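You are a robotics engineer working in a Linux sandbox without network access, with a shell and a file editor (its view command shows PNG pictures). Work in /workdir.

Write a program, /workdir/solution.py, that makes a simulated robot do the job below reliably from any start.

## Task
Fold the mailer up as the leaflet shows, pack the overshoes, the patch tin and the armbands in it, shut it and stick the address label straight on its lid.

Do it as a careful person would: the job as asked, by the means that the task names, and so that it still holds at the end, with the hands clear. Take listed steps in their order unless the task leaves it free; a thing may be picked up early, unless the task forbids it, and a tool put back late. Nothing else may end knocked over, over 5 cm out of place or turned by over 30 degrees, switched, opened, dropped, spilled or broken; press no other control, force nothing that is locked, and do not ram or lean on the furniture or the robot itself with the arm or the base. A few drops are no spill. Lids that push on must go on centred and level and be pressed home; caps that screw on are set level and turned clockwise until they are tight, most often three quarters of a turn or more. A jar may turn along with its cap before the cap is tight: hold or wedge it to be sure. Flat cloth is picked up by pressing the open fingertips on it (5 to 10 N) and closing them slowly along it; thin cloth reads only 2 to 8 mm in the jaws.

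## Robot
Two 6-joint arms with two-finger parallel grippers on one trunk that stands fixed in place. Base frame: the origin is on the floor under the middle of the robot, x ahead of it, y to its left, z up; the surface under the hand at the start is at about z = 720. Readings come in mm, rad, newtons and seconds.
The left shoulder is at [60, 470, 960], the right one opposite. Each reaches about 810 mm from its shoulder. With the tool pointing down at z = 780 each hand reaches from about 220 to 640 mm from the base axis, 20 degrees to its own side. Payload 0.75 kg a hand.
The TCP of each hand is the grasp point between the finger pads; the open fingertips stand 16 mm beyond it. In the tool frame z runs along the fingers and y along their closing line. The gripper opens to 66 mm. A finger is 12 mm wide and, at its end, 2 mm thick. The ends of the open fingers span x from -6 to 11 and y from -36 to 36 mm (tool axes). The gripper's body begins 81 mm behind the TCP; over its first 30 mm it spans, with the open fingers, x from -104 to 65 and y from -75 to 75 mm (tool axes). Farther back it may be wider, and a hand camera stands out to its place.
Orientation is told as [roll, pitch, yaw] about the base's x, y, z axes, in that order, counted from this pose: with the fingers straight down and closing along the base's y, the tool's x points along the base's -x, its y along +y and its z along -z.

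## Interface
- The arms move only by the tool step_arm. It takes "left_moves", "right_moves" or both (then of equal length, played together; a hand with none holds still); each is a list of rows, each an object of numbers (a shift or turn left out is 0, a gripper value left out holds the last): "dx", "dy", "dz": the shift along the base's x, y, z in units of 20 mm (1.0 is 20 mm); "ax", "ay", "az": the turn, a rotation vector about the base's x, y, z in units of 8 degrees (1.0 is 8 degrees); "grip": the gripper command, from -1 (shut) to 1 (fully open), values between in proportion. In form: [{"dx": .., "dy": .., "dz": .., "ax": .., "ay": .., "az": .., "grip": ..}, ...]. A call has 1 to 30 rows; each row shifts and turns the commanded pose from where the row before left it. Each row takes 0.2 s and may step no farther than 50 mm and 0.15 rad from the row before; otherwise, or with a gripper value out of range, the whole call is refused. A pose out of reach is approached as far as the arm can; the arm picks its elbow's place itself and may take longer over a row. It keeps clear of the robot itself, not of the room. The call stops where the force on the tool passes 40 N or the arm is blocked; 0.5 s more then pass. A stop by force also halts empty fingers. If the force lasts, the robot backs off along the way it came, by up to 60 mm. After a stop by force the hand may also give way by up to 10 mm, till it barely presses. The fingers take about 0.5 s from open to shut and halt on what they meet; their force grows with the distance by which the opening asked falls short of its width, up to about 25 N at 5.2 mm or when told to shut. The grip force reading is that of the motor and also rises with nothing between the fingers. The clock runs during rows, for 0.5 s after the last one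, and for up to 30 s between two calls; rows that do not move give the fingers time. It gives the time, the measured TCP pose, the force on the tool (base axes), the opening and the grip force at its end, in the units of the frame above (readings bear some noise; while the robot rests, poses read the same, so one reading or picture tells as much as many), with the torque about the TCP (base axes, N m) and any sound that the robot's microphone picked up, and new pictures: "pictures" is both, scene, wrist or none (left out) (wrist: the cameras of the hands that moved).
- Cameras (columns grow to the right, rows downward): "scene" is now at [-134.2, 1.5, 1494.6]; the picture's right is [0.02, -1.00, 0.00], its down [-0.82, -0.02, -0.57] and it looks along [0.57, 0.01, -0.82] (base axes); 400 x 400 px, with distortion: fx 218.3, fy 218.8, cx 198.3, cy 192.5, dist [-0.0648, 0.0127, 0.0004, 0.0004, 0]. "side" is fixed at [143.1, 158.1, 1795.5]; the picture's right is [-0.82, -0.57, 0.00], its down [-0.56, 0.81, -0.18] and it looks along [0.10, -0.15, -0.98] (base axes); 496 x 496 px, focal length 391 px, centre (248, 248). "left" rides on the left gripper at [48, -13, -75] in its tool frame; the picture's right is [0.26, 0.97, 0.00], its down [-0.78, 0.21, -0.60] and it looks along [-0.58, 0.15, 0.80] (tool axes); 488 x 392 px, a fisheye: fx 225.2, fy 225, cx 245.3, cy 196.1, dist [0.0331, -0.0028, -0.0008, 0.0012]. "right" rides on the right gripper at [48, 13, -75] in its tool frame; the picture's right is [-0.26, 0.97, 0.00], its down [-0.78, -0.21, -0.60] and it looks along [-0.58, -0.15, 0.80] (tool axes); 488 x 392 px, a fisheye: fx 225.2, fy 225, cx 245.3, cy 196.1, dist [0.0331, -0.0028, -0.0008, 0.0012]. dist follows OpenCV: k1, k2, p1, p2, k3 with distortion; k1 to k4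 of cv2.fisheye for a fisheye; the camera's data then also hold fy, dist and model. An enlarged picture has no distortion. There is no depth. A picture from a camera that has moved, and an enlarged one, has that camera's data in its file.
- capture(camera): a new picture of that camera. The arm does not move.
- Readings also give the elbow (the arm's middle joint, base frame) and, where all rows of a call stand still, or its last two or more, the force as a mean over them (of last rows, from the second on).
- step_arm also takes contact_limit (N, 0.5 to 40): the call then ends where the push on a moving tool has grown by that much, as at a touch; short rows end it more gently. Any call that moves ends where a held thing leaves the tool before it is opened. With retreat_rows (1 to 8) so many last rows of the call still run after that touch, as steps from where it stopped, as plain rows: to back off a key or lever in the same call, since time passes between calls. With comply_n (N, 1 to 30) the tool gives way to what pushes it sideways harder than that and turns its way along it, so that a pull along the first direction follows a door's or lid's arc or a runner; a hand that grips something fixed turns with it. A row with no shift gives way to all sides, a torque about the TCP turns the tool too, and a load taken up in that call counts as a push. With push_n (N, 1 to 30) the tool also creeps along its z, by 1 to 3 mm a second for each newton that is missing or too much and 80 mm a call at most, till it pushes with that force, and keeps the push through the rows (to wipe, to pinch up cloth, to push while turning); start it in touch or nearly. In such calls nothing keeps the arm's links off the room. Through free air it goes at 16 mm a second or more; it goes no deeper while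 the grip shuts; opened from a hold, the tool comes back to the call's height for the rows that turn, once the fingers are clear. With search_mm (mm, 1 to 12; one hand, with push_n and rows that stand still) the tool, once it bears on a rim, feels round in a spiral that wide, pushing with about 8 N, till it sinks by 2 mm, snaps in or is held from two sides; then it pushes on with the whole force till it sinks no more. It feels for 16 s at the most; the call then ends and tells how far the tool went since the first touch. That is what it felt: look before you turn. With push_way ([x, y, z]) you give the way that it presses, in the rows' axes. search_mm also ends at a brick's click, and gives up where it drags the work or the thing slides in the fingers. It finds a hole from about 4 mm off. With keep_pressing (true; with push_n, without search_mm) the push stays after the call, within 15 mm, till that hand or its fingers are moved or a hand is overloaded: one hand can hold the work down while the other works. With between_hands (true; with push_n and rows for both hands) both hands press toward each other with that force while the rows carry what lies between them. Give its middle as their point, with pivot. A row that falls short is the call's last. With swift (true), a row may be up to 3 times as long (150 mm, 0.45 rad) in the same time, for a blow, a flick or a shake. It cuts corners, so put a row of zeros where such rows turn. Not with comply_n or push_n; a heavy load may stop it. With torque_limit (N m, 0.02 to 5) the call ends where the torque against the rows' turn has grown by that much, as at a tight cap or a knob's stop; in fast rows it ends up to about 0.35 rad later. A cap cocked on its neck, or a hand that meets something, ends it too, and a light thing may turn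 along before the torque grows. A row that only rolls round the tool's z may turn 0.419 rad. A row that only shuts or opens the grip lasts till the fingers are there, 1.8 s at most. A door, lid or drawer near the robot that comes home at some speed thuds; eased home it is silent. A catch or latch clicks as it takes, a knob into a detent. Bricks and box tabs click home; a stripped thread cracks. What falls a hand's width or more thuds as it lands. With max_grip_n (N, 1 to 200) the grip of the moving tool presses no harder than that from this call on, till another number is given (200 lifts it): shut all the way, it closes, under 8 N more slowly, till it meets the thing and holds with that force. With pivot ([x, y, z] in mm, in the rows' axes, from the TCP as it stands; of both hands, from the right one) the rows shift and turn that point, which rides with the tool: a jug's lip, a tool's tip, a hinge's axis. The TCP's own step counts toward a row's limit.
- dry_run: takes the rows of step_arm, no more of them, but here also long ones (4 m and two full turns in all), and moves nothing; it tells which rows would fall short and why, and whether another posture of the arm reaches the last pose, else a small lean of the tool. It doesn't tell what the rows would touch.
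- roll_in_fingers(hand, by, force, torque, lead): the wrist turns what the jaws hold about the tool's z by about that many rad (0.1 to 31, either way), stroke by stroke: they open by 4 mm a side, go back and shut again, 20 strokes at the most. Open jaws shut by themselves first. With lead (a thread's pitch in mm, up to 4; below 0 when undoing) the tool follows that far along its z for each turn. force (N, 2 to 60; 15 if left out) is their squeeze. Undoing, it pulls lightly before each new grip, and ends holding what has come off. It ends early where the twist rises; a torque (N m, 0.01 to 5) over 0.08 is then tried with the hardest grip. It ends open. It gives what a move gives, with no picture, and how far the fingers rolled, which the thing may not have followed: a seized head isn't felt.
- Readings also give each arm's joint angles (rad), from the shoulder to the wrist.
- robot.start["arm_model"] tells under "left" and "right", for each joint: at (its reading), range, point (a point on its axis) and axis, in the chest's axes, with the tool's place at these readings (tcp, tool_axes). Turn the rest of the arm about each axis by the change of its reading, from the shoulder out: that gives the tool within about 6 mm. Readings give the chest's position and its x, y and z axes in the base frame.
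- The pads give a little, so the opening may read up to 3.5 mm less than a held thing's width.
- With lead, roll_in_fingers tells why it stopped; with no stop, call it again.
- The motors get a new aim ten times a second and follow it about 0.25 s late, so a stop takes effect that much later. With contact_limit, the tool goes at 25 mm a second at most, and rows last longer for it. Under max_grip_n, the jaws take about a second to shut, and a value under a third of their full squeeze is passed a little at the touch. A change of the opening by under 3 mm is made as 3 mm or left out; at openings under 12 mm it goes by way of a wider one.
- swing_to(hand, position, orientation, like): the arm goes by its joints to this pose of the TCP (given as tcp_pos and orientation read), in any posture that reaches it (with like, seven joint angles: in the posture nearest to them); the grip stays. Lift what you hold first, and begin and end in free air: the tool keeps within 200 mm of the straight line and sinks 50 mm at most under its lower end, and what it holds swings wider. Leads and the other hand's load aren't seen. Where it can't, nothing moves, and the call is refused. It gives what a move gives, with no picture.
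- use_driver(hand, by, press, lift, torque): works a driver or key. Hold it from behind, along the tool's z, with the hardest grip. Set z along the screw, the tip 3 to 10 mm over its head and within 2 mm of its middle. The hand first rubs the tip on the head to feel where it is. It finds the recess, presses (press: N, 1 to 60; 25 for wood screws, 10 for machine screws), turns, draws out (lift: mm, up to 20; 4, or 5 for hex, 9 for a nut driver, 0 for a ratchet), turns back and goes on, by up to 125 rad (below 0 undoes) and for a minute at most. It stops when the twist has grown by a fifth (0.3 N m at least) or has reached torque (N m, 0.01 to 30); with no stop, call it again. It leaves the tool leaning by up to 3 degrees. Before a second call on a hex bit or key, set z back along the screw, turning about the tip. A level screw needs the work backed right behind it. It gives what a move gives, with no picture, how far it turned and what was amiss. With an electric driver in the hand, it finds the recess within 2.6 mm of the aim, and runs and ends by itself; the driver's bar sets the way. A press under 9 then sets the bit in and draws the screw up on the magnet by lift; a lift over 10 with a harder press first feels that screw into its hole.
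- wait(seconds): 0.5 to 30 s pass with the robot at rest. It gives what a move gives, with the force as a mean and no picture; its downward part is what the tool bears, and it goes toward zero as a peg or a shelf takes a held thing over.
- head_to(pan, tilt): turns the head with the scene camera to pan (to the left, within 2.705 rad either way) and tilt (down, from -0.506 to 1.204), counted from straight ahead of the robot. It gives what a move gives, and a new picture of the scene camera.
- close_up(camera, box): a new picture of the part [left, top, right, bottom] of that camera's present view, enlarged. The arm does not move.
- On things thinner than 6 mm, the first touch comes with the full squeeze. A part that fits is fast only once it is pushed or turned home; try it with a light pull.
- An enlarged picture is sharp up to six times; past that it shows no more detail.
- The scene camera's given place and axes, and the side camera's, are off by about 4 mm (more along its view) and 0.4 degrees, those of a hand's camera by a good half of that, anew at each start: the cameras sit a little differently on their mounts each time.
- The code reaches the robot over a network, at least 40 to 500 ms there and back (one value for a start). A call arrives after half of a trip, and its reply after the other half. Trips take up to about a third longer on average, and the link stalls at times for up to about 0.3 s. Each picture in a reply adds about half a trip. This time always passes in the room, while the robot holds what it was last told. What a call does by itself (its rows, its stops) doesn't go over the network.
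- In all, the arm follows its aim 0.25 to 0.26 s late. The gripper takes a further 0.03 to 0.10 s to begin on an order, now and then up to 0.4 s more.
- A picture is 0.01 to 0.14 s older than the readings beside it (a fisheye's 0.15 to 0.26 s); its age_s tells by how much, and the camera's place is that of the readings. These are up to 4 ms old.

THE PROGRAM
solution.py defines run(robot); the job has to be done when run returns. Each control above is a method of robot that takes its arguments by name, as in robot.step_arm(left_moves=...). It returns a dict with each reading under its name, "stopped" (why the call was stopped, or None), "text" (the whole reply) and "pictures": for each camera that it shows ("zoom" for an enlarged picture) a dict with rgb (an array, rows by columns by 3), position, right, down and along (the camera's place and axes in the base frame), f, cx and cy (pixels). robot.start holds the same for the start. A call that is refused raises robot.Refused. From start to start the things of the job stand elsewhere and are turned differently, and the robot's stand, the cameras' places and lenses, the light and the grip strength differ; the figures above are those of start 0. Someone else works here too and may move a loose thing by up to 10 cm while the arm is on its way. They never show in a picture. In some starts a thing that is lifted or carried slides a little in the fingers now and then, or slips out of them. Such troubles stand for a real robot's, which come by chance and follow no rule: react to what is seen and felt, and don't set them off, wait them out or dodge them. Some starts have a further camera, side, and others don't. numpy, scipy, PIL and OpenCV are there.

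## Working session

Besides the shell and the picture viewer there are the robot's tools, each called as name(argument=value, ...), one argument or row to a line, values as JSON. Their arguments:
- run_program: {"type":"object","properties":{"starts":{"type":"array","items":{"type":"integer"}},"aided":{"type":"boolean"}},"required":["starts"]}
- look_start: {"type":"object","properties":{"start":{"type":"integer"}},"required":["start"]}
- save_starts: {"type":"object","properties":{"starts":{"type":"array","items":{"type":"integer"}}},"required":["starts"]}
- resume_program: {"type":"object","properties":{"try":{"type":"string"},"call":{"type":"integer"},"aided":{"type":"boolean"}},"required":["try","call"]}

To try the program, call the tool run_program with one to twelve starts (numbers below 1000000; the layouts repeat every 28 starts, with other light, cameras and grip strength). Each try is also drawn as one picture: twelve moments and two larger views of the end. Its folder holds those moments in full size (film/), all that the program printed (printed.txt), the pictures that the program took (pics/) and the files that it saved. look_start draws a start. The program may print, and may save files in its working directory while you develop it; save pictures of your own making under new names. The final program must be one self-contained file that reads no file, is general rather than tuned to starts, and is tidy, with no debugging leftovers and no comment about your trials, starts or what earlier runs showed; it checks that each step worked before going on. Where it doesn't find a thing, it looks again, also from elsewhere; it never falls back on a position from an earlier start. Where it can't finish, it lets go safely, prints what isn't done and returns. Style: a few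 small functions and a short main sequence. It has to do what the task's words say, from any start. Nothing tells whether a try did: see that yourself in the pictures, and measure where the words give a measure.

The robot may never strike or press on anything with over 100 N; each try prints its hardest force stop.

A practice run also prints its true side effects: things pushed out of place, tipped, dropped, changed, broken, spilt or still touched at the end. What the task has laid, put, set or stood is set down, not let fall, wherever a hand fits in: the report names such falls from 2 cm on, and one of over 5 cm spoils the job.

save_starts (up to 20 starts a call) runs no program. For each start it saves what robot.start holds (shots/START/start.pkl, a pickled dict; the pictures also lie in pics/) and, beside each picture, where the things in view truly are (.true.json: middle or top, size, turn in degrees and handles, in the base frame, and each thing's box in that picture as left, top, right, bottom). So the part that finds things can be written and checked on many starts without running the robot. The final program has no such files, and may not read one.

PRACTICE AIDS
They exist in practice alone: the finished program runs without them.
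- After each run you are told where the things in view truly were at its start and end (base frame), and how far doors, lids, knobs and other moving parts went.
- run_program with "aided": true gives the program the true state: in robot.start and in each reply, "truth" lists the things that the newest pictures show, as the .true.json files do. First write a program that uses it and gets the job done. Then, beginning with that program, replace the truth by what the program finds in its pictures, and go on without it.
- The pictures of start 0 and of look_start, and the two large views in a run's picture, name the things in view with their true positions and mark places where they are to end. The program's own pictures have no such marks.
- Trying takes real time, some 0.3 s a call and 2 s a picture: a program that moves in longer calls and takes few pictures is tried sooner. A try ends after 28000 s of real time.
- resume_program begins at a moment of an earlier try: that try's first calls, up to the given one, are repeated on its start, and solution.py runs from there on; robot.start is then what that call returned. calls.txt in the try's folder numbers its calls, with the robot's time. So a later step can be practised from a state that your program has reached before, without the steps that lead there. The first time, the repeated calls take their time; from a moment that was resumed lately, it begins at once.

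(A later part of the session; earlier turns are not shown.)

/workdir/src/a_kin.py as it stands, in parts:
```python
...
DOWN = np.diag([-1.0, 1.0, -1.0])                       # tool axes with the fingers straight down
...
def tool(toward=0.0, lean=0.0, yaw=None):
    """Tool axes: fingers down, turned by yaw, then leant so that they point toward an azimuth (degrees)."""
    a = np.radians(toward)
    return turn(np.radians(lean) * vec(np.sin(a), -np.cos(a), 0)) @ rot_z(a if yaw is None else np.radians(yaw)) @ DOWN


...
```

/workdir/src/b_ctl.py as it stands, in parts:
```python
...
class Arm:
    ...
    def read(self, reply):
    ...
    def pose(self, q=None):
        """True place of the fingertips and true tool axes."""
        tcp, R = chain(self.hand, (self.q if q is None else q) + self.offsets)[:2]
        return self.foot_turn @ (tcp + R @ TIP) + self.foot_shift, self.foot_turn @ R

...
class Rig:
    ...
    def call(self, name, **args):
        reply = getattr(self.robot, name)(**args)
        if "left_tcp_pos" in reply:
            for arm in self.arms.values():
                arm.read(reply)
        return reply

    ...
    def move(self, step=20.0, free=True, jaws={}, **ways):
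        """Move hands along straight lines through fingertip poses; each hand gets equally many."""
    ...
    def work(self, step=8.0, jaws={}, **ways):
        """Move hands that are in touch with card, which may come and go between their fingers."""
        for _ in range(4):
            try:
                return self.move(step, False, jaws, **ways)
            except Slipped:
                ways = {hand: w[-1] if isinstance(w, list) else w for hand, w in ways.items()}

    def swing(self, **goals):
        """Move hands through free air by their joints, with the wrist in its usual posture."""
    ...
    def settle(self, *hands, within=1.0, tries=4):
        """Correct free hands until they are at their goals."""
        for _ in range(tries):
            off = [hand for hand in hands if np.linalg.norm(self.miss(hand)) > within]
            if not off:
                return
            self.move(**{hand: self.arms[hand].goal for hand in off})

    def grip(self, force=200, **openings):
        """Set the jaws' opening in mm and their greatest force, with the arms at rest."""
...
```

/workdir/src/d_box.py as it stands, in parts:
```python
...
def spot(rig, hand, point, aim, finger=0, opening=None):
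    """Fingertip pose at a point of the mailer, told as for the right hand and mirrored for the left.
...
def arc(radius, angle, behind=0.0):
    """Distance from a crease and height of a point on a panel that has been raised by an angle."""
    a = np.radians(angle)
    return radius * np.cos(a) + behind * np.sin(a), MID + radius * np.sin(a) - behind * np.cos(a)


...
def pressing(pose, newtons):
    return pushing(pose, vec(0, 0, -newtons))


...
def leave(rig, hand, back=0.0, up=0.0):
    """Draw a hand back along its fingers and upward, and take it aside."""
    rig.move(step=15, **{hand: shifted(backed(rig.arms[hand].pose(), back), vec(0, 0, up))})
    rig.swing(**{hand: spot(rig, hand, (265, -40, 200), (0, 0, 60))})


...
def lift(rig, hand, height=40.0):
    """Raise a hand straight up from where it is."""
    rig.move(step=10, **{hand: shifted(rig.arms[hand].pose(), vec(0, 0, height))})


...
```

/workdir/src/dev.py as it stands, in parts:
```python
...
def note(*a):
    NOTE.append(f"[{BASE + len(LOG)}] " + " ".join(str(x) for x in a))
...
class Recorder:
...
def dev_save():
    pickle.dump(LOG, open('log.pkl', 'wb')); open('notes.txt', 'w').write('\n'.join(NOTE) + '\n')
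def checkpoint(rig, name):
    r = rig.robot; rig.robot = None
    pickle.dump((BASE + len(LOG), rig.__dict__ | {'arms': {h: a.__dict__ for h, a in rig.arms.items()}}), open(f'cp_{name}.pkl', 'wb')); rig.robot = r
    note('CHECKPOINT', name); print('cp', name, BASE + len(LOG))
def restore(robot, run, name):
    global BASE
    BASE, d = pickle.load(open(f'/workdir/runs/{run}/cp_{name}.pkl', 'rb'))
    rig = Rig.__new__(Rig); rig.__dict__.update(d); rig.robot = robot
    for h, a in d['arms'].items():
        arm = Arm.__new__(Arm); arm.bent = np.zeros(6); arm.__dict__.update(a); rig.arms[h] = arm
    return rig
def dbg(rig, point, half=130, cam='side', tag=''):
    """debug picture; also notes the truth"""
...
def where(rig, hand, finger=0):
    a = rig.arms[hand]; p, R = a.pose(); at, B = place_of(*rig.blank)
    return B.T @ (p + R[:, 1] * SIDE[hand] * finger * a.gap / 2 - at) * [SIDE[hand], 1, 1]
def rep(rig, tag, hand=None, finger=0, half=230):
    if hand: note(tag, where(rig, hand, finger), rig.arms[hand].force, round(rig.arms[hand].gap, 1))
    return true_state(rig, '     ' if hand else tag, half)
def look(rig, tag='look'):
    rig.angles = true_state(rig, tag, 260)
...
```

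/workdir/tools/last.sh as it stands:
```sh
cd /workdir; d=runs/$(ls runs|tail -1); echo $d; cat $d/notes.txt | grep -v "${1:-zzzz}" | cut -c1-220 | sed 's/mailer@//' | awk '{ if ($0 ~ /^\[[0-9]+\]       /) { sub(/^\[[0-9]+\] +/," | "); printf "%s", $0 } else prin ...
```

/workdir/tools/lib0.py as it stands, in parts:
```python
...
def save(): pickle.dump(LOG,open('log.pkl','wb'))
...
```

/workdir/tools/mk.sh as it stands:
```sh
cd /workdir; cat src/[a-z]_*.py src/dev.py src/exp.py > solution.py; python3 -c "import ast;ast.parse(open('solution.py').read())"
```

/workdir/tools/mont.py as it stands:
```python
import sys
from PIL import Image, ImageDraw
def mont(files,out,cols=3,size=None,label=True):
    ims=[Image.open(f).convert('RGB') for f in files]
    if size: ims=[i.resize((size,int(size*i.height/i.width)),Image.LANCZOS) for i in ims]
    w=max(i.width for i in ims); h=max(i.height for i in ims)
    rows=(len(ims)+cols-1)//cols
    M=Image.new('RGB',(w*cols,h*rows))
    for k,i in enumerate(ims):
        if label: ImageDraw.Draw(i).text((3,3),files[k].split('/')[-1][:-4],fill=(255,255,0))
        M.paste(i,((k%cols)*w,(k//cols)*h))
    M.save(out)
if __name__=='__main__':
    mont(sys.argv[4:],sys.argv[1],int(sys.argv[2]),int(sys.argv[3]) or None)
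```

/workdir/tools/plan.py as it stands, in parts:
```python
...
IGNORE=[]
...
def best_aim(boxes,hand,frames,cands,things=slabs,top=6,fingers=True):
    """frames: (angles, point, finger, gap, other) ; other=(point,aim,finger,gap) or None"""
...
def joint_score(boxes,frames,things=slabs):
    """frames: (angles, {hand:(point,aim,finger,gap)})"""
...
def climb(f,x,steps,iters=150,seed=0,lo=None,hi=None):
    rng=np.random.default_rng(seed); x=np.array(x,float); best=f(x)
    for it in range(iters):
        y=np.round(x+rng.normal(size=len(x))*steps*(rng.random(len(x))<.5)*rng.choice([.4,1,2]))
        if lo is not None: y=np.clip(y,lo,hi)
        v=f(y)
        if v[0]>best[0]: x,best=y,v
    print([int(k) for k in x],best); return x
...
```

resume_program(
  try="058_start9",
  call=307,
  aided=true,
)

```text
start 9: the program ran to its end; ended at 565 s after 30 calls; force stops 0; side effects: mailer left inner is still touched; picture: runs/060_start9/film.png
truly, at the start (base frame, mm): mailer middle [333.0, 29.0, 721.0], turned -91.0 degrees; overshoes middle [394.0, 490.0, 737.0], turned 93.0 degrees; mailer inside top [337.0, 29.0, 723.0], turned -91.0 degrees; patch tin middle [415.0, 392.0, 737.0], turned 9.0 degrees; armbands middle [418.0, 314.0, 737.0], turned 14.0 degrees; address label middle [368.0, -263.0, 795.0], turned -118.0 degrees; mailer front wall middle [247.0, 30.0, 721.0], turned to 0.0 degrees (shut 90.0, open 0.0); mailer right front ear middle [247.0, -83.0, 721.0], turned to -0.0 degrees (shut 90.0, open 0.0); small order board middle [408.0, 406.0, 724.0], turned 9.0 degrees; mailer right outer wall middle [331.0, -96.0, 721.0], turned to -0.0 degrees (shut 90.0, open 0.0); mailer back wall middle [418.0, 29.0, 721.0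], turned to -0.0 degrees (shut 90.0, open 0.0); mailer left front ear middle [250.0, 144.0, 721.0], turned to -0.0 degrees (shut 90.0, open 0.0); mailer left outer wall middle [334.0, 154.0, 721.0], turned to -0.0 degrees (shut 90.0, open 0.0); mailer right wall top middle [331.0, -130.0, 721.0], turned to 0.0 degrees (shut 90.0, open 0.0); mailer right back ear middle [416.0, -85.0, 721.0], turned to 0.0 degrees (shut 90.0, open 0.0); mailer left wall top middle [334.0, 189.0, 721.0], turned to 0.0 degrees (shut 90.0, open 0.0)
truly, at the end (base frame, mm): mailer middle [331.0, 43.0, 721.0], turned -98.0 degrees; overshoes middle [394.0, 490.0, 737.0], turned 93.0 degrees; mailer inside top [335.0, 42.0, 723.0], turned -98.0 degrees; patch tin middle [415.0, 392.0, 737.0], turned 9.0 degrees; armbands middle [418.0, 314.0, 737.0], turned 14.0 degrees; address label middle [368.0, -263.0, 795.0], turned -118.0 degrees; mailer left outer wall middle [344.0, 136.0, 753.0], turned to 88.5 degrees (shut 90.0, open 0.0); mailer left front ear middle [304.0, 138.0, 757.0], turned to 89.0 degrees (shut 90.0, open 0.0); mailer left inner wall middle [341.0, 113.0, 765.0], turned to 95.7 degrees (shut 90.0, open 0.0); mailer left wall top middle [344.0, 134.0, 787.0], turned to 47.4 degrees (shut 90.0, open 0.0); mailer left back ear middle [414.0, 123.0, 756.0], turned to 88.1 degrees (shut 90.0, open 0.0); mailer front wall middle [269.0, 51.0, 751.0], turned to 73.9 degrees (shut 90.0, open 0.0); mailer back wall middle [413.0, 31.0, 735.0], turned to 24.8 degrees (shut 90.0, open 0.0); mailer right back ear middle [389.0, -59.0, 756.0], turned to 84.6 degrees (shut 90.0, open 0.0); mailer lid middle [488.0, 21.0, 770.0], turned to -0.6 degrees (shut 90.0, open 0.0); mailer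 left lid wing middle [503.0, 125.0, 770.0], turned to 0.1 degrees (shut 90.0, open 0.0)
truly, parts that move: mailer front wall turns from 90 (shut) to 0 (open) degrees: 0 at the start, 0 to 88.6 on the way, 73.9 at the end; mailer right front ear turns from 90 (shut) to 0 (open) degrees: -0 at the start, -0 to -0 on the way, -0 at the end; mailer right outer wall turns from 90 (shut) to 0 (open) degrees: -0 at the start, -0 to -0 on the way, -0 at the end; mailer back wall turns from 90 (shut) to 0 (open) degrees: -0 at the start, -0 to 25.5 on the way, 24.8 at the end; mailer left front ear turns from 90 (shut) to 0 (open) degrees: -0 at the start, -0 to 90.8 on the way, 89 at the end; mailer left outer wall turns from 90 (shut) to 0 (open) degrees: -0 at the start, -0 to 90.5 on the way, 88.5 at the end; mailer right wall top turns from 90 (shut) to 0 (open) degrees: 0 at the start, 0 to 0 on the way, 0 at the end; mailer right back ear turns from 90 (shut) to 0 (open) degrees: 0 at the start, 0 to 84.7 on the way, 84.6 at the end
cp down 329
cp pressed 333
```

```bash
sh /workdir/tools/last.sh CLEAR | sed 's/ Rfrea=1//; s/ Rbaea=85//'
```

```text
runs/060_start9

[309] eased [ 88.3 -10.6  14.1] [-2.3  2.8  2.7] 13.9 | Louwa=90 Linwa=119 Lfrea=90 Lwato=55 Lbaea=90 frwa=80 bawa=25 [331.0, 38.0, 722.0],-97.0,0
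[313] 10 [-100.1   34.7   71.9] [-8.9 -9.4 15.3] 0.0 | Louwa=90 Linwa=119 Lfrea=90 Lwato=59 Lbaea=90 frwa=81 bawa=25 [332.0, 37.0, 722.0],-97.0,1
[316] 16 [-100.    34.6   71.1] [ 8.  10.4 15.3] 0.0 | Louwa=90 Linwa=112 Lfrea=90 Lwato=66 Lbaea=90 frwa=81 bawa=25 [332.0, 37.0, 721.0],-97.0,0
[319] 20 [-99.9  34.6  70.8] [ 3.2  4.1 19.4] 0.0 | Louwa=90 Lfrea=90 Linwa=109 Lwato=69 Lbaea=90 frwa=82 bawa=25 [332.0, 37.0, 721.0],-97.0,0
[322] 24 [-99.6  34.6  70.8] [14.1 13.1 18.8] 0.0 | Louwa=90 Lfrea=90 Linwa=110 Lwato=69 Lbaea=90 frwa=82 bawa=25 [332.0, 37.0, 721.0],-97.0,0
[325] 28 [-99.4  34.5  70.7] [-1.4  1.4 26.3] 0.0 | Louwa=90 Lfrea=91 Linwa=110 Lwato=69 Lbaea=90 frwa=82 bawa=25 [332.0, 37.0, 721.0],-97.0,0
[328] 32 [-99.3  34.4  70.5] [ 0.6  3.4 29.1] 0.0 | Lfrea=91 Louwa=90 Linwa=110 Lwato=69 Lbaea=90 frwa=82 bawa=25 [332.0, 37.0, 721.0],-97.0,0
[329] CHECKPOINT down
[330] tight [ 84.9 -10.9  11.1] [-1.2  1.7  2.7] 8.1 | Lfrea=90 Louwa=90 Linwa=110 Lwato=70 Lbaea=90 frwa=82 bawa=25 [332.0, 36.0, 721.0],-97.0,0
[332] off [-22.2  40.1 122.7] [12.7 11.1 -9.2] 0.0 | Lfrea=90 Louwa=90 Linwa=110 Lwato=70 Lbaea=90 frwa=82 bawa=25 [332.0, 36.0, 721.0],-97.0,0
[333] CHECKPOINT pressed
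[334] open [ 74.1 -10.9  10.9] [-1.1  1.5  3.7] 30.2 | Lfrea=89 Louwa=89 Linwa=108 Lwato=56 Lbaea=89 frwa=79 bawa=25 [331.0, 42.0, 721.0],-98.0,0
[336] open [ 50.5 -10.8  10.5] [-0.9  1.1  2.6] 66.1 | Louwa=88 Lfrea=89 Linwa=96 Lwato=47 Lbaea=88 frwa=74 bawa=25 [331.0, 43.0, 721.0],-98.0,0
```

```bash
cd /workdir && cat > src/exp.py <<'E'
def run(robot):
    robot=Recorder(robot); rig=restore(robot,'060_start9','down'); hand='left'
    try:
        rig.call('capture',camera='left'); r=rig.call('capture',camera='right')
        for t in r['truth']:
            if 'left' in t['name'] or t['name']=='mailer': note(t)
        dbg(rig,spot(rig,'left',(88,20,20),(0,0,0))[0],60,'scene')
    except Exception: print(traceback.format_exc()[-400:])
    finally: dev_save()
E
sh tools/mk.sh
```

```text
(no output)
```

resume_program(
  try="060_start9",
  call=329,
  aided=true,
)

```text
start 9: the program ran to its end; ended at 559 s after 3 calls; force stops 0; side effects: mailer left inner is still touched; mailer left roll is still touched; picture: runs/061_start9/film.png
truly, at the start (base frame, mm): mailer middle [333.0, 29.0, 721.0], turned -91.0 degrees; overshoes middle [394.0, 490.0, 737.0], turned 93.0 degrees; mailer inside top [337.0, 29.0, 723.0], turned -91.0 degrees; patch tin middle [415.0, 392.0, 737.0], turned 9.0 degrees; armbands middle [418.0, 314.0, 737.0], turned 14.0 degrees; address label middle [368.0, -263.0, 795.0], turned -118.0 degrees; mailer front wall middle [247.0, 30.0, 721.0], turned to 0.0 degrees (shut 90.0, open 0.0); mailer right front ear middle [247.0, -83.0, 721.0], turned to -0.0 degrees (shut 90.0, open 0.0); small order board middle [408.0, 406.0, 724.0], turned 9.0 degrees; mailer right outer wall middle [331.0, -96.0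, 721.0], turned to -0.0 degrees (shut 90.0, open 0.0); mailer back wall middle [418.0, 29.0, 721.0], turned to -0.0 degrees (shut 90.0, open 0.0); mailer left front ear middle [250.0, 144.0, 721.0], turned to -0.0 degrees (shut 90.0, open 0.0); mailer left outer wall middle [334.0, 154.0, 721.0], turned to -0.0 degrees (shut 90.0, open 0.0); mailer right wall top middle [331.0, -130.0, 721.0], turned to 0.0 degrees (shut 90.0, open 0.0); mailer right back ear middle [416.0, -85.0, 721.0], turned to 0.0 degrees (shut 90.0, open 0.0); mailer left wall top middle [334.0, 189.0, 721.0], turned to 0.0 degrees (shut 90.0, open 0.0)
truly, at the end (base frame, mm): mailer middle [332.0, 37.0, 721.0], turned -97.0 degrees; overshoes middle [394.0, 490.0, 737.0], turned 93.0 degrees; mailer inside top [336.0, 36.0, 723.0], turned -97.0 degrees; patch tin middle [415.0, 392.0, 737.0], turned 9.0 degrees; armbands middle [418.0, 314.0, 737.0], turned 14.0 degrees; address label middle [368.0, -263.0, 795.0], turned -118.0 degrees; mailer left front ear middle [308.0, 130.0, 755.0], turned to 90.8 degrees (shut 90.0, open 0.0); mailer left outer wall middle [343.0, 129.0, 753.0], turned to 90.5 degrees (shut 90.0, open 0.0); mailer left inner wall middle [342.0, 122.0, 756.0], turned to 109.9 degrees (shut 90.0, open 0.0); mailer left wall top middle [342.0, 125.0, 786.0], turned to 68.6 degrees (shut 90.0, open 0.0); mailer left back ear middle [413.0, 117.0, 756.0], turned to 90.1 degrees (shut 90.0, open 0.0); mailer front wall middle [274.0, 43.0, 752.0], turned to 81.9 degrees (shut 90.0, open 0.0); mailer back wall middle [414.0, 27.0, 735.0], turned to 24.9 degrees (shut 90.0, open 0.0); mailer left lid wing middle [502.0, 122.0, 770.0], turned to 0.1 degrees (shut 90.0,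 open 0.0); mailer lid middle [489.0, 18.0, 770.0], turned to -0.6 degrees (shut 90.0, open 0.0); mailer right back ear middle [391.0, -63.0, 756.0], turned to 84.6 degrees (shut 90.0, open 0.0)
truly, parts that move: mailer front wall turns from 90 (shut) to 0 (open) degrees: 0 at the start, 0 to 88.6 on the way, 81.9 at the end; mailer right front ear turns from 90 (shut) to 0 (open) degrees: -0 at the start, -0 to -0 on the way, -0 at the end; mailer right outer wall turns from 90 (shut) to 0 (open) degrees: -0 at the start, -0 to -0 on the way, -0 at the end; mailer back wall turns from 90 (shut) to 0 (open) degrees: -0 at the start, -0 to 25.5 on the way, 24.9 at the end; mailer left front ear turns from 90 (shut) to 0 (open) degrees: -0 at the start, -0 to 90.8 on the way, 90.8 at the end; mailer left outer wall turns from 90 (shut) to 0 (open) degrees: -0 at the start, -0 to 90.5 on the way, 90.5 at the end; mailer right wall top turns from 90 (shut) to 0 (open) degrees: 0 at the start, 0 to 0 on the way, 0 at the end; mailer right back ear turns from 90 (shut) to 0 (open) degrees: 0 at the start, 0 to 84.7 on the way, 84.6 at the end
```

```bash
cd /workdir; cut -c1-420 runs/061_start9/notes.txt; python3 tools/mont.py /tmp/m.png 3 488 $(ls runs/061_start9/pics/*.png | tail -3)
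```

```text
[331] {'name': 'mailer', 'centre': [332.0, 37.0, 721.0], 'size': [186.0, 108.0, 3.0], 'yaw': -97.0, 'tilt': 0, 'foot_top_z': [720.0, 723.0]}
[331] {'name': 'mailer left front ear', 'centre': [308.0, 130.0, 755.0], 'handles': [[326.0, 127.0, 753.0]], 'moves': 'turns', 'axis': [0.14, -0.02, -0.99], 'pivot': [284.0, 133.0, 753.0], 'now': 90.8, 'shut_open': [90.0, 0.0]}
[331] {'name': 'mailer left outer wall', 'centre': [343.0, 129.0, 753.0], 'moves': 'turns', 'axis': [0.99, -0.12, 0.0], 'pivot': [343.0, 129.0, 721.0], 'now': 90.5, 'shut_open': [90.0, 0.0]}
[331] {'name': 'mailer left inner wall', 'centre': [342.0, 122.0, 756.0], 'handles': [[342.0, 121.0, 733.0]], 'moves': 'turns', 'axis': [0.99, -0.12, 0.0], 'pivot': [342.0, 122.0, 787.0], 'now': 109.9, 'shut_open': [90.0, 0.0]}
[331] {'name': 'mailer left wall top', 'centre': [342.0, 125.0, 786.0], 'moves': 'turns', 'axis': [0.99, -0.12, 0.0], 'pivot': [343.0, 129.0, 784.0], 'now': 68.6, 'shut_open': [90.0, 0.0]}
[331] {'name': 'mailer left back ear', 'centre': [413.0, 117.0, 756.0], 'handles': [[402.0, 119.0, 771.0]], 'moves': 'turns', 'axis': [0.9, -0.11, 0.42], 'pivot': [425.0, 116.0, 735.0], 'now': 90.1, 'shut_open': [90.0, 0.0]}
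[331] {'name': 'mailer left lid wing', 'centre': [502.0, 122.0, 770.0], 'handles': [[514.0, 144.0, 774.0]], 'moves': 'turns', 'axis': [0.9, -0.11, 0.41], 'pivot': [498.0, 99.0, 769.0], 'now': 0.1, 'shut_open': [90.0, 0.0]}
[332]  Lfrea=91 Louwa=90 Linwa=110 Lwato=69 Lbaea=90 frwa=82 bawa=25 Rbaea=85 mailer@[332.0, 37.0, 721.0],-97.0,0
```

View /tmp/m.png

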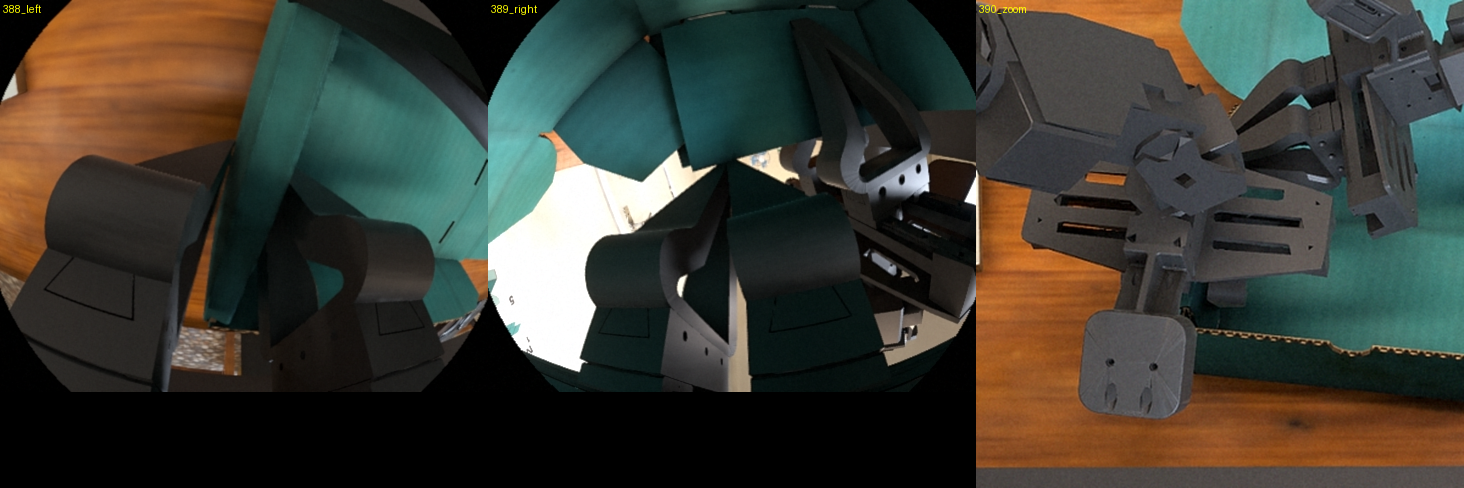

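```bash
cd /workdir; python3 -c "
from PIL import Image
a=Image.open('runs/061_start9/pics/389_right.png').crop((150,0,400,200)).rotate(180).resize((1000,800),Image.LANCZOS)
import numpy as np
a=np.array(a).astype(float); a=(255*(a/255)**0.6).astype('uint8')
Image.fromarray(a).save('/tmp/m.png')"
```

```text
(no output)
```

View /tmp/m.png

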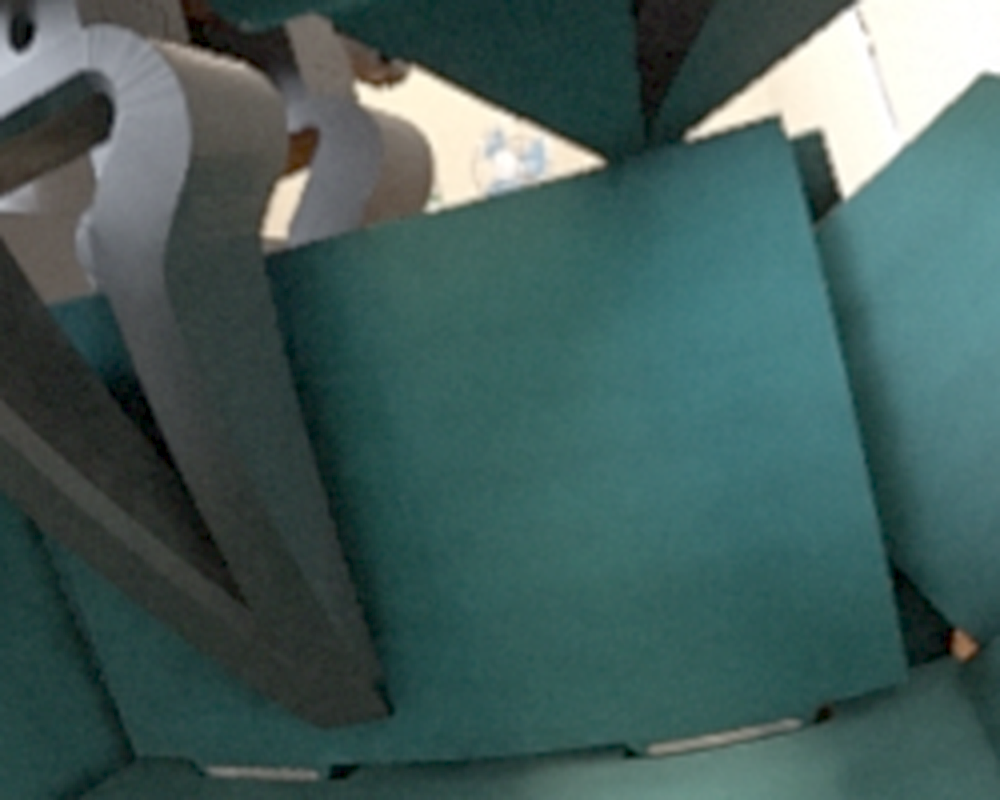

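```bash
cd /workdir
cat > /tmp/p2.py <<'E'
exec(open('/workdir/tools/plan.py').read())
boxes=[(333,29,-97)]
ang={'front':89,'back':26,'left front ear':90,'left back ear':90,'right back ear':85,'left outer':90,'left top':60,'left inner':120}
other=((90,-8,21),tool(0,9,0)@DOWN@tool(90,0,180),0,8)
for t in (90,105,120):
  for y in (t-90,t+90):
    for l in (70,76):
        print(best_aim(boxes,'right',[(ang,(-98,34,70),0,0,other)],[(t,l,y)],things=lambda b:[]))
E
python3 /tmp/p2.py
```

```text
[(np.float64(-8.1), (90, 70, 0), 'Lrail-fish0')]
[(np.float64(0.0), (90, 76, 0), 'Lrail-fish0')]
[(np.float64(2.2), (90, 70, 180), 'finger-Lfish0')]
[(np.float64(6.9), (90, 76, 180), 'finger-Lfish0')]
[(np.float64(-2.5), (105, 70, 15), 'fish-Lrail0')]
[(np.float64(0.6), (105, 76, 15), 'rail-back0')]
[(np.float64(5.4), (105, 70, 195), 'finger-Lfish0')]
[(np.float64(3.5), (105, 76, 195), 'rail-back0')]
[]
[]
[]
[]
```

```bash
cd /workdir && cat > src/exp.py <<'E'
def run(robot):
    robot=Recorder(robot); rig=restore(robot,'058_start9','over'); hand='left'
    try:
        def at(u,z): return spot(rig,'right',(u,32,z),(92,76,182))
        rig.move(right=spot(rig,'right',(0,20,130),(105,68,105)))
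        rig.swing(right=at(0,130)); rig.move(right=[at(-50,85),at(-98,80)]); rig.settle('right'); rep(rig,'over','right')
        for F in (6,12,17,22,26,30):
            rig.work(step=3,right=pressing(at(-98,72),F)); rig.call('wait',seconds=1); rep(rig,F,'right')
        rig.call('capture',camera='right')
        checkpoint(rig,'down')
        rig.grip(left=0); rep(rig,'tight','left',-1)
        rig.move(right=[at(-98,82),at(-20,100)]); rep(rig,'off','right'); checkpoint(rig,'pressed')
        rig.grip(left=30); rep(rig,'open','left',-1)
        rig.grip(left=66); rep(rig,'open','left',-1)
    except Exception: print(traceback.format_exc()[-400:])
    finally: dev_save()
E
sh tools/mk.sh
```

```text
(no output)
```

resume_program(
  try="058_start9",
  call=307,
  aided=true,
)

```text
start 9: the program ran to its end; ended at 570 s after 36 calls; force stops 0; side effects: mailer front is still touched; picture: runs/062_start9/film.png
truly, at the start (base frame, mm): mailer middle [333.0, 29.0, 721.0], turned -91.0 degrees; overshoes middle [394.0, 490.0, 737.0], turned 93.0 degrees; mailer inside top [337.0, 29.0, 723.0], turned -91.0 degrees; patch tin middle [415.0, 392.0, 737.0], turned 9.0 degrees; armbands middle [418.0, 314.0, 737.0], turned 14.0 degrees; address label middle [368.0, -263.0, 795.0], turned -118.0 degrees; mailer front wall middle [247.0, 30.0, 721.0], turned to 0.0 degrees (shut 90.0, open 0.0); mailer right front ear middle [247.0, -83.0, 721.0], turned to -0.0 degrees (shut 90.0, open 0.0); small order board middle [408.0, 406.0, 724.0], turned 9.0 degrees; mailer right outer wall middle [331.0, -96.0, 721.0], turned to -0.0 degrees (shut 90.0, open 0.0); mailer back wall middle [418.0, 29.0, 721.0], turned to -0.0 degrees (shut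 90.0, open 0.0); mailer left front ear middle [250.0, 144.0, 721.0], turned to -0.0 degrees (shut 90.0, open 0.0); mailer left outer wall middle [334.0, 154.0, 721.0], turned to -0.0 degrees (shut 90.0, open 0.0); mailer right wall top middle [331.0, -130.0, 721.0], turned to 0.0 degrees (shut 90.0, open 0.0); mailer right back ear middle [416.0, -85.0, 721.0], turned to 0.0 degrees (shut 90.0, open 0.0); mailer left wall top middle [334.0, 189.0, 721.0], turned to 0.0 degrees (shut 90.0, open 0.0)
truly, at the end (base frame, mm): mailer middle [330.0, 29.0, 727.0], turned -97.0 degrees; overshoes middle [394.0, 490.0, 737.0], turned 93.0 degrees; mailer inside top [334.0, 29.0, 728.0], turned -97.0 degrees; patch tin middle [415.0, 392.0, 737.0], turned 9.0 degrees; armbands middle [418.0, 314.0, 737.0], turned 14.0 degrees; address label middle [368.0, -263.0, 795.0], turned -118.0 degrees; mailer left outer wall middle [345.0, 122.0, 758.0], turned to 89.5 degrees (shut 90.0, open 0.0); mailer left inner wall middle [344.0, 115.0, 759.0], turned to 94.8 degrees (shut 90.0, open 0.0); mailer left wall top middle [348.0, 118.0, 790.0], turned to 84.5 degrees (shut 90.0, open 0.0); mailer left back ear middle [415.0, 109.0, 754.0], turned to 89.1 degrees (shut 90.0, open 0.0); mailer front wall middle [278.0, 36.0, 763.0], turned to 87.9 degrees (shut 90.0, open 0.0); mailer back wall middle [413.0, 19.0, 732.0], turned to 25.4 degrees (shut 90.0, open 0.0); mailer right back ear middle [391.0, -73.0, 754.0], turned to 80.4 degrees (shut 90.0, open 0.0); mailer lid middle [491.0, 8.0, 760.0], turned to -0.6 degrees (shut 90.0, open 0.0); mailer right front ear middle [264.0, -77.0, 762.0], turned to 0.7 degrees (shut 90.0, open 0.0); mailer right outer wall middle [314.0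, -95.0, 727.0], turned to 0.0 degrees (shut 90.0, open 0.0)
truly, parts that move: mailer front wall turns from 90 (shut) to 0 (open) degrees: 0 at the start, 0 to 88.6 on the way, 87.9 at the end; mailer right front ear turns from 90 (shut) to 0 (open) degrees: -0 at the start, -0 to 0.8 on the way, 0.7 at the end; mailer right outer wall turns from 90 (shut) to 0 (open) degrees: -0 at the start, -0 to -0 on the way, 0 at the end; mailer back wall turns from 90 (shut) to 0 (open) degrees: -0 at the start, -0 to 25.5 on the way, 25.4 at the end; mailer left front ear turns from 90 (shut) to 0 (open) degrees: -0 at the start, -0 to 90 on the way, 90 at the end; mailer left outer wall turns from 90 (shut) to 0 (open) degrees: -0 at the start, -0 to 90.4 on the way, 89.5 at the end; mailer right wall top turns from 90 (shut) to 0 (open) degrees: 0 at the start, 0 to 0 on the way, 0 at the end; mailer right back ear turns from 90 (shut) to 0 (open) degrees: 0 at the start, 0 to 85.4 on the way, 80.4 at the end
cp down 335
cp pressed 339
```

```bash
sh /workdir/tools/last.sh | sed 's/ Rfrea=1//; s/ Rbaea=85//'
```

```text
runs/062_start9

[307]   CLEAR  {'R finger-L fish': 3}
[310]   CLEAR  {'R rail-R back ear': 5, 'R finger-L fish': 0}
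[311]   CLEAR  {'R finger-L fish': 0}
[312]   CLEAR  {'R finger-L fish': 0}
[313]   CLEAR  {'R finger-L fish': 0}
[314]   CLEAR  {'R finger-L fish': 0}
[315] over [-98.7  35.1  80.6] [-3.8 -5.5 -4.2] 0.0 | Linwa=119 Louwa=90 Lfrea=90 Lwato=61 Lbaea=90 frwa=88 bawa=25 [333.0, 29.0, 722.0],-97.0,0
[316]   CLEAR work:275 {'R finger-L fish': 1}
[318] 6 [-97.7  31.2  70.3] [-8.1 -9.1 11.9] 0.0 | Linwa=119 Louwa=90 Lfrea=90 Lwato=61 Lbaea=90 frwa=88 bawa=25 [333.0, 30.0, 722.0],-97.0,0
[319]   CLEAR work:275 {'R finger-L fish': 4}
[321] 12 [-96.1  30.7  69.9] [12.7 18.1  6.2] 0.0 | Linwa=117 Louwa=90 Lfrea=90 Lwato=63 Lbaea=90 frwa=88 bawa=25 [332.0, 29.0, 721.0],-97.0,0
[322]   CLEAR work:275 {'R finger-L fish': 5}
[324] 17 [-95.6  30.4  69.2] [10.1 13.6 10.4] 0.0 | Linwa=112 Louwa=90 Lfrea=90 Lwato=68 Lbaea=90 frwa=88 bawa=25 [331.0, 29.0, 721.0],-97.0,0
[325]   CLEAR work:275 {'R finger-L fish': 4}
[327] 22 [-95.6  30.8  68.8] [ 7.3  9.2 16.8] 0.0 | Linwa=107 Louwa=90 Lfrea=90 Lwato=73 Lbaea=90 frwa=88 bawa=25 [331.0, 29.0, 721.0],-97.0,0
[328]   CLEAR work:275 {'R finger-L fish': 4}
[329]   TEXT ['heard: click, click'] None
[330] 26 [-94.9  30.8  67.9] [12.9 17.2 16.3] 0.0 | Louwa=90 Linwa=100 Lfrea=90 Lwato=80 Lbaea=90 frwa=88 bawa=25 [330.0, 30.0, 721.0],-97.0,0
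[331]   CLEAR work:275 {'R finger-L fish': 3}
[333] 30 [-93.9  31.2  67.5] [16.1 21.7 16.2] 0.0 | Louwa=90 Linwa=97 Lfrea=90 Lwato=83 Lbaea=90 frwa=88 bawa=25 [330.0, 29.0, 721.0],-97.0,0
[335] CHECKPOINT down
[336] tight [85.1 -7.3 17.5] [ 2.1 -5.5  3.3] 8.7 | Louwa=90 Linwa=95 Lwato=85 Lbaea=90 frwa=88 bawa=25 [330.0, 29.0, 721.0],-97.0,0
[337]   CLEAR  {'R finger-L fish': -3, 'R rail-R back ear': 3}
[338] off [-20.3  35.3 103.8] [  9.3  10.9 -10.8] 0.0 | Linwa=95 Louwa=90 Lwato=86 Lbaea=89 frwa=88 bawa=25 Rbaea=80 [330.0, 29.0, 721.0],-98.0,0
[339] CHECKPOINT pressed
[340] open [78.9 -9.3 13.8] [ 2.1 -3.7  2.6] 29.6 | Louwa=90 Linwa=95 Lwato=84 Lbaea=89 frwa=88 bawa=25 Rbaea=80 [330.0, 29.0, 727.0],-97.0,6
[342] open [61.8 -9.4 12.7] [ 1.8 -4.3  3.1] 65.8 | Louwa=90 Linwa=95 Lwato=84 Lbaea=89 frwa=88 bawa=25 Rbaea=80 [330.0, 29.0, 727.0],-97.0,5
```

```bash
cd /workdir
cat > src/exp.py <<'E'
def run(robot):
    robot=Recorder(robot); rig=restore(robot,'062_start9','pressed'); hand='left'
    try:
        rig.move(right=spot(rig,'right',(20,20,140),(92,66,182)))
        rig.work(left=rig.arms['left'].pose()); rig.grip(left=50); lift(rig,'left',90); leave(rig,'left'); look(rig); checkpoint(rig,'locked')
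        for aim in ((90,66,180),(90,66,90)):
            def at(u,z): return spot(rig,'right',(u,0,z),aim)
            rig.swing(right=at(-70,100)); out=[]
            for u in (-92,-98,-105,-112,-120,-130,-140):
                rig.move(step=8,right=at(u,80)); rig.work(step=3,right=[pressing(at(u,70),1),pressing(at(u,64),4)])
                R=rig.arms['right'].pose()[1]
                out.append(f"{where(rig,'right')[[0,2]]}")
                rig.move(step=8,right=at(u,80))
            note(aim,np.degrees(np.arccos(-R[2,2])),*out); rig.move(right=at(-70,100)); look(rig)
    except Exception: print(traceback.format_exc()[-400:])
    finally: dev_save()
E
sh tools/mk.sh
```

```text
(no output)
```

resume_program(
  try="062_start9",
  call=339,
  aided=true,
)

```text
start 9: the program ran to its end; ended at 657 s after 55 calls; force stops 0; side effects: none; picture: runs/063_start9/film.png
truly, at the start (base frame, mm): mailer middle [333.0, 29.0, 721.0], turned -91.0 degrees; overshoes middle [394.0, 490.0, 737.0], turned 93.0 degrees; mailer inside top [337.0, 29.0, 723.0], turned -91.0 degrees; patch tin middle [415.0, 392.0, 737.0], turned 9.0 degrees; armbands middle [418.0, 314.0, 737.0], turned 14.0 degrees; address label middle [368.0, -263.0, 795.0], turned -118.0 degrees; mailer front wall middle [247.0, 30.0, 721.0], turned to 0.0 degrees (shut 90.0, open 0.0); mailer right front ear middle [247.0, -83.0, 721.0], turned to -0.0 degrees (shut 90.0, open 0.0); small order board middle [408.0, 406.0, 724.0], turned 9.0 degrees; mailer right outer wall middle [331.0, -96.0, 721.0], turned to -0.0 degrees (shut 90.0, open 0.0); mailer back wall middle [418.0, 29.0, 721.0], turned to -0.0 degrees (shut 90.0, open 0.0); mailer left front ear middle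 [250.0, 144.0, 721.0], turned to -0.0 degrees (shut 90.0, open 0.0); mailer left outer wall middle [334.0, 154.0, 721.0], turned to -0.0 degrees (shut 90.0, open 0.0); mailer right wall top middle [331.0, -130.0, 721.0], turned to 0.0 degrees (shut 90.0, open 0.0); mailer right back ear middle [416.0, -85.0, 721.0], turned to 0.0 degrees (shut 90.0, open 0.0); mailer left wall top middle [334.0, 189.0, 721.0], turned to 0.0 degrees (shut 90.0, open 0.0)
truly, at the end (base frame, mm): mailer middle [400.0, 79.0, 722.0], turned -75.0 degrees; overshoes middle [394.0, 490.0, 737.0], turned 93.0 degrees; mailer inside top [404.0, 80.0, 723.0], turned -75.0 degrees; patch tin middle [415.0, 392.0, 737.0], turned 9.0 degrees; armbands middle [418.0, 314.0, 737.0], turned 14.0 degrees; address label middle [368.0, -263.0, 795.0], turned -118.0 degrees; mailer left wall top middle [376.0, 166.0, 785.0], turned to 83.8 degrees (shut 90.0, open 0.0); mailer left inner wall middle [377.0, 162.0, 754.0], turned to 95.5 degrees (shut 90.0, open 0.0); mailer left front ear middle [346.0, 157.0, 753.0], turned to 89.5 degrees (shut 90.0, open 0.0); mailer left outer wall middle [375.0, 169.0, 753.0], turned to 89.6 degrees (shut 90.0, open 0.0); mailer front wall middle [347.0, 64.0, 753.0], turned to 88.1 degrees (shut 90.0, open 0.0); mailer left back ear middle [444.0, 185.0, 756.0], turned to 89.1 degrees (shut 90.0, open 0.0); mailer back wall middle [479.0, 101.0, 735.0], turned to 25.4 degrees (shut 90.0, open 0.0); mailer left lid wing middle [524.0, 222.0, 771.0], turned to 0.1 degrees (shut 90.0, open 0.0); mailer lid middle [552.0, 121.0, 771.0], turned to -0.0 degrees (shut 90.0, open 0.0); mailer right back ear middle [493.0, 7.0, 756.0], turned to 80.3 degrees (shut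 90.0, open 0.0)
truly, parts that move: mailer front wall turns from 90 (shut) to 0 (open) degrees: 0 at the start, 0 to 88.6 on the way, 88.1 at the end; mailer right front ear turns from 90 (shut) to 0 (open) degrees: -0 at the start, -0 to 1.5 on the way, 1.5 at the end; mailer right outer wall turns from 90 (shut) to 0 (open) degrees: -0 at the start, -0 to 0.2 on the way, 0.1 at the end; mailer back wall turns from 90 (shut) to 0 (open) degrees: -0 at the start, -0 to 25.5 on the way, 25.4 at the end; mailer left front ear turns from 90 (shut) to 0 (open) degrees: -0 at the start, -0 to 90 on the way, 89.5 at the end; mailer left outer wall turns from 90 (shut) to 0 (open) degrees: -0 at the start, -0 to 90.4 on the way, 89.6 at the end; mailer right wall top turns from 90 (shut) to 0 (open) degrees: 0 at the start, 0 to 0 on the way, 0 at the end; mailer right back ear turns from 90 (shut) to 0 (open) degrees: 0 at the start, 0 to 85.4 on the way, 80.3 at the end
cp locked 346
                                 ~~~~~~~~^^^^^^^^^^^^^^^^^^^
  File "solution.py", line 264, in move
    reply = self.play(paths, jaws)
  File "solution.py", line 1101, in _checked
    return _play(self, full, jaws)
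  File "solution.py", line 241, in play
    raise (Slipped if "left the tool" in why else Trouble)("the arm was stopped: " + why)
<run_path>.Trouble: the arm was stopped: out of reach
```

```bash
sh /workdir/tools/last.sh CLEAR | sed 's/ Rfrea=1//; s/ Rbaea=85//'
```

```text
runs/063_start9

[346] look frwa=88 Lwato=84 Lfrea=90 Linwa=95 Rbaea=80 Louwa=90 bawa=25 [334.0, 28.0, 744.0],-96.0,25
[346] CHECKPOINT locked
[368] (90, 66, 180) 65.99630868842587 [-89.2  57.5] [-97.3  58.1] [-104.2   63. ] [-110.    60.6] [-120.8   67.5] [-128.2   61. ] [-137.9   60.4]
[370] look frwa=88 Lwato=84 Linwa=95 Lfrea=90 Louwa=90 bawa=25 Lbaea=89 Rbaea=80 [327.0, 85.0, 744.0],-111.0,25
[393] (90, 66, 90) 67.75389185765361 [-91.8  70.6] [-101.5   68.3] [-105.7   67.8] [-112.7   66.9] [-119.3   65.3] [-127.9   63.8] [-140.9   78.1]
[394]   TEXT ['right hand out of reach, approached as far as the arm can: row 4 (row 4: joint 4, 6 at its end (1 is at the shoulder); short by 20.0 mm and 0.035 rad)'] None
```

```bash
cd /workdir
cat > /tmp/p3.py <<'E'
exec(open('/workdir/tools/plan.py').read())
boxes=[(385,-40,-90),(385,60,-90)]
base={'back':88,'left back ear':88,'right back ear':88,'left inner':85,'right inner':85}
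IGNORE[:]=['finger-(base|front$|table)']
def f(x):
    u,l0,l1,side,hu,hv,ht,hl,hy=x; fr=[]
    for a,r,op,l in ((0,70,60,l0),(30,62,60,l0),(60,56,46,(l0+l1)/2),(90,48,24,l1)):
        d,z=arc(r,a,2)
        fr.append((base|{'front':a},{'right':((u,-54-d,z),tool(0,l,0)@DOWN@tool(90,side,-90),-1,op),'left':((-u+hu,hv,4),(ht,hl,hy),0,0)}))
    s=joint_score(boxes,fr,lambda b:[]); return (min(s[0],14)-0.05*abs(hu)-0.05*abs(hv+15)+0.1*min(l0,12),)+s
for hy in (0,-90,90,180):
    climb(f,[25,10,5,14,0,-8,90,35,hy],np.array([6,3,3,4,4,5,8,5,12]),250,lo=[18,0,0,0,-10,-25,30,0,-180],hi=[70,14,14,30,10,5,150,55,180])
E
time python3 /tmp/p3.py; python3 - <<'E'
exec(open('/workdir/tools/plan.py').read())
print(tool(90,0,-90)[:,1], tool(90,0,0)[:,1])
E
```

```text
[18, 12, 14, 20, 2, -15, 84, 27, -26] (np.float64(1.1), 0.0, 'L d405-L wing0')
[20, 8, 12, 19, 7, -15, 85, 43, -180] (np.float64(5.65), 5.2, 'L rail-L front ear3')
[22, 12, 5, 19, 0, -15, 124, 50, 38] (np.float64(1.2000000000000002), 0.0, 'L fore-L wing0')
[25, 14, 8, 19, 0, -15, 125, 32, 180] (np.float64(1.2000000000000002), 0.0, 'L fish-back0')
[1. 0. 0.] [0. 1. 0.]
real	1m23.660s
user	1m21.656s
sys	0m1.753s
```

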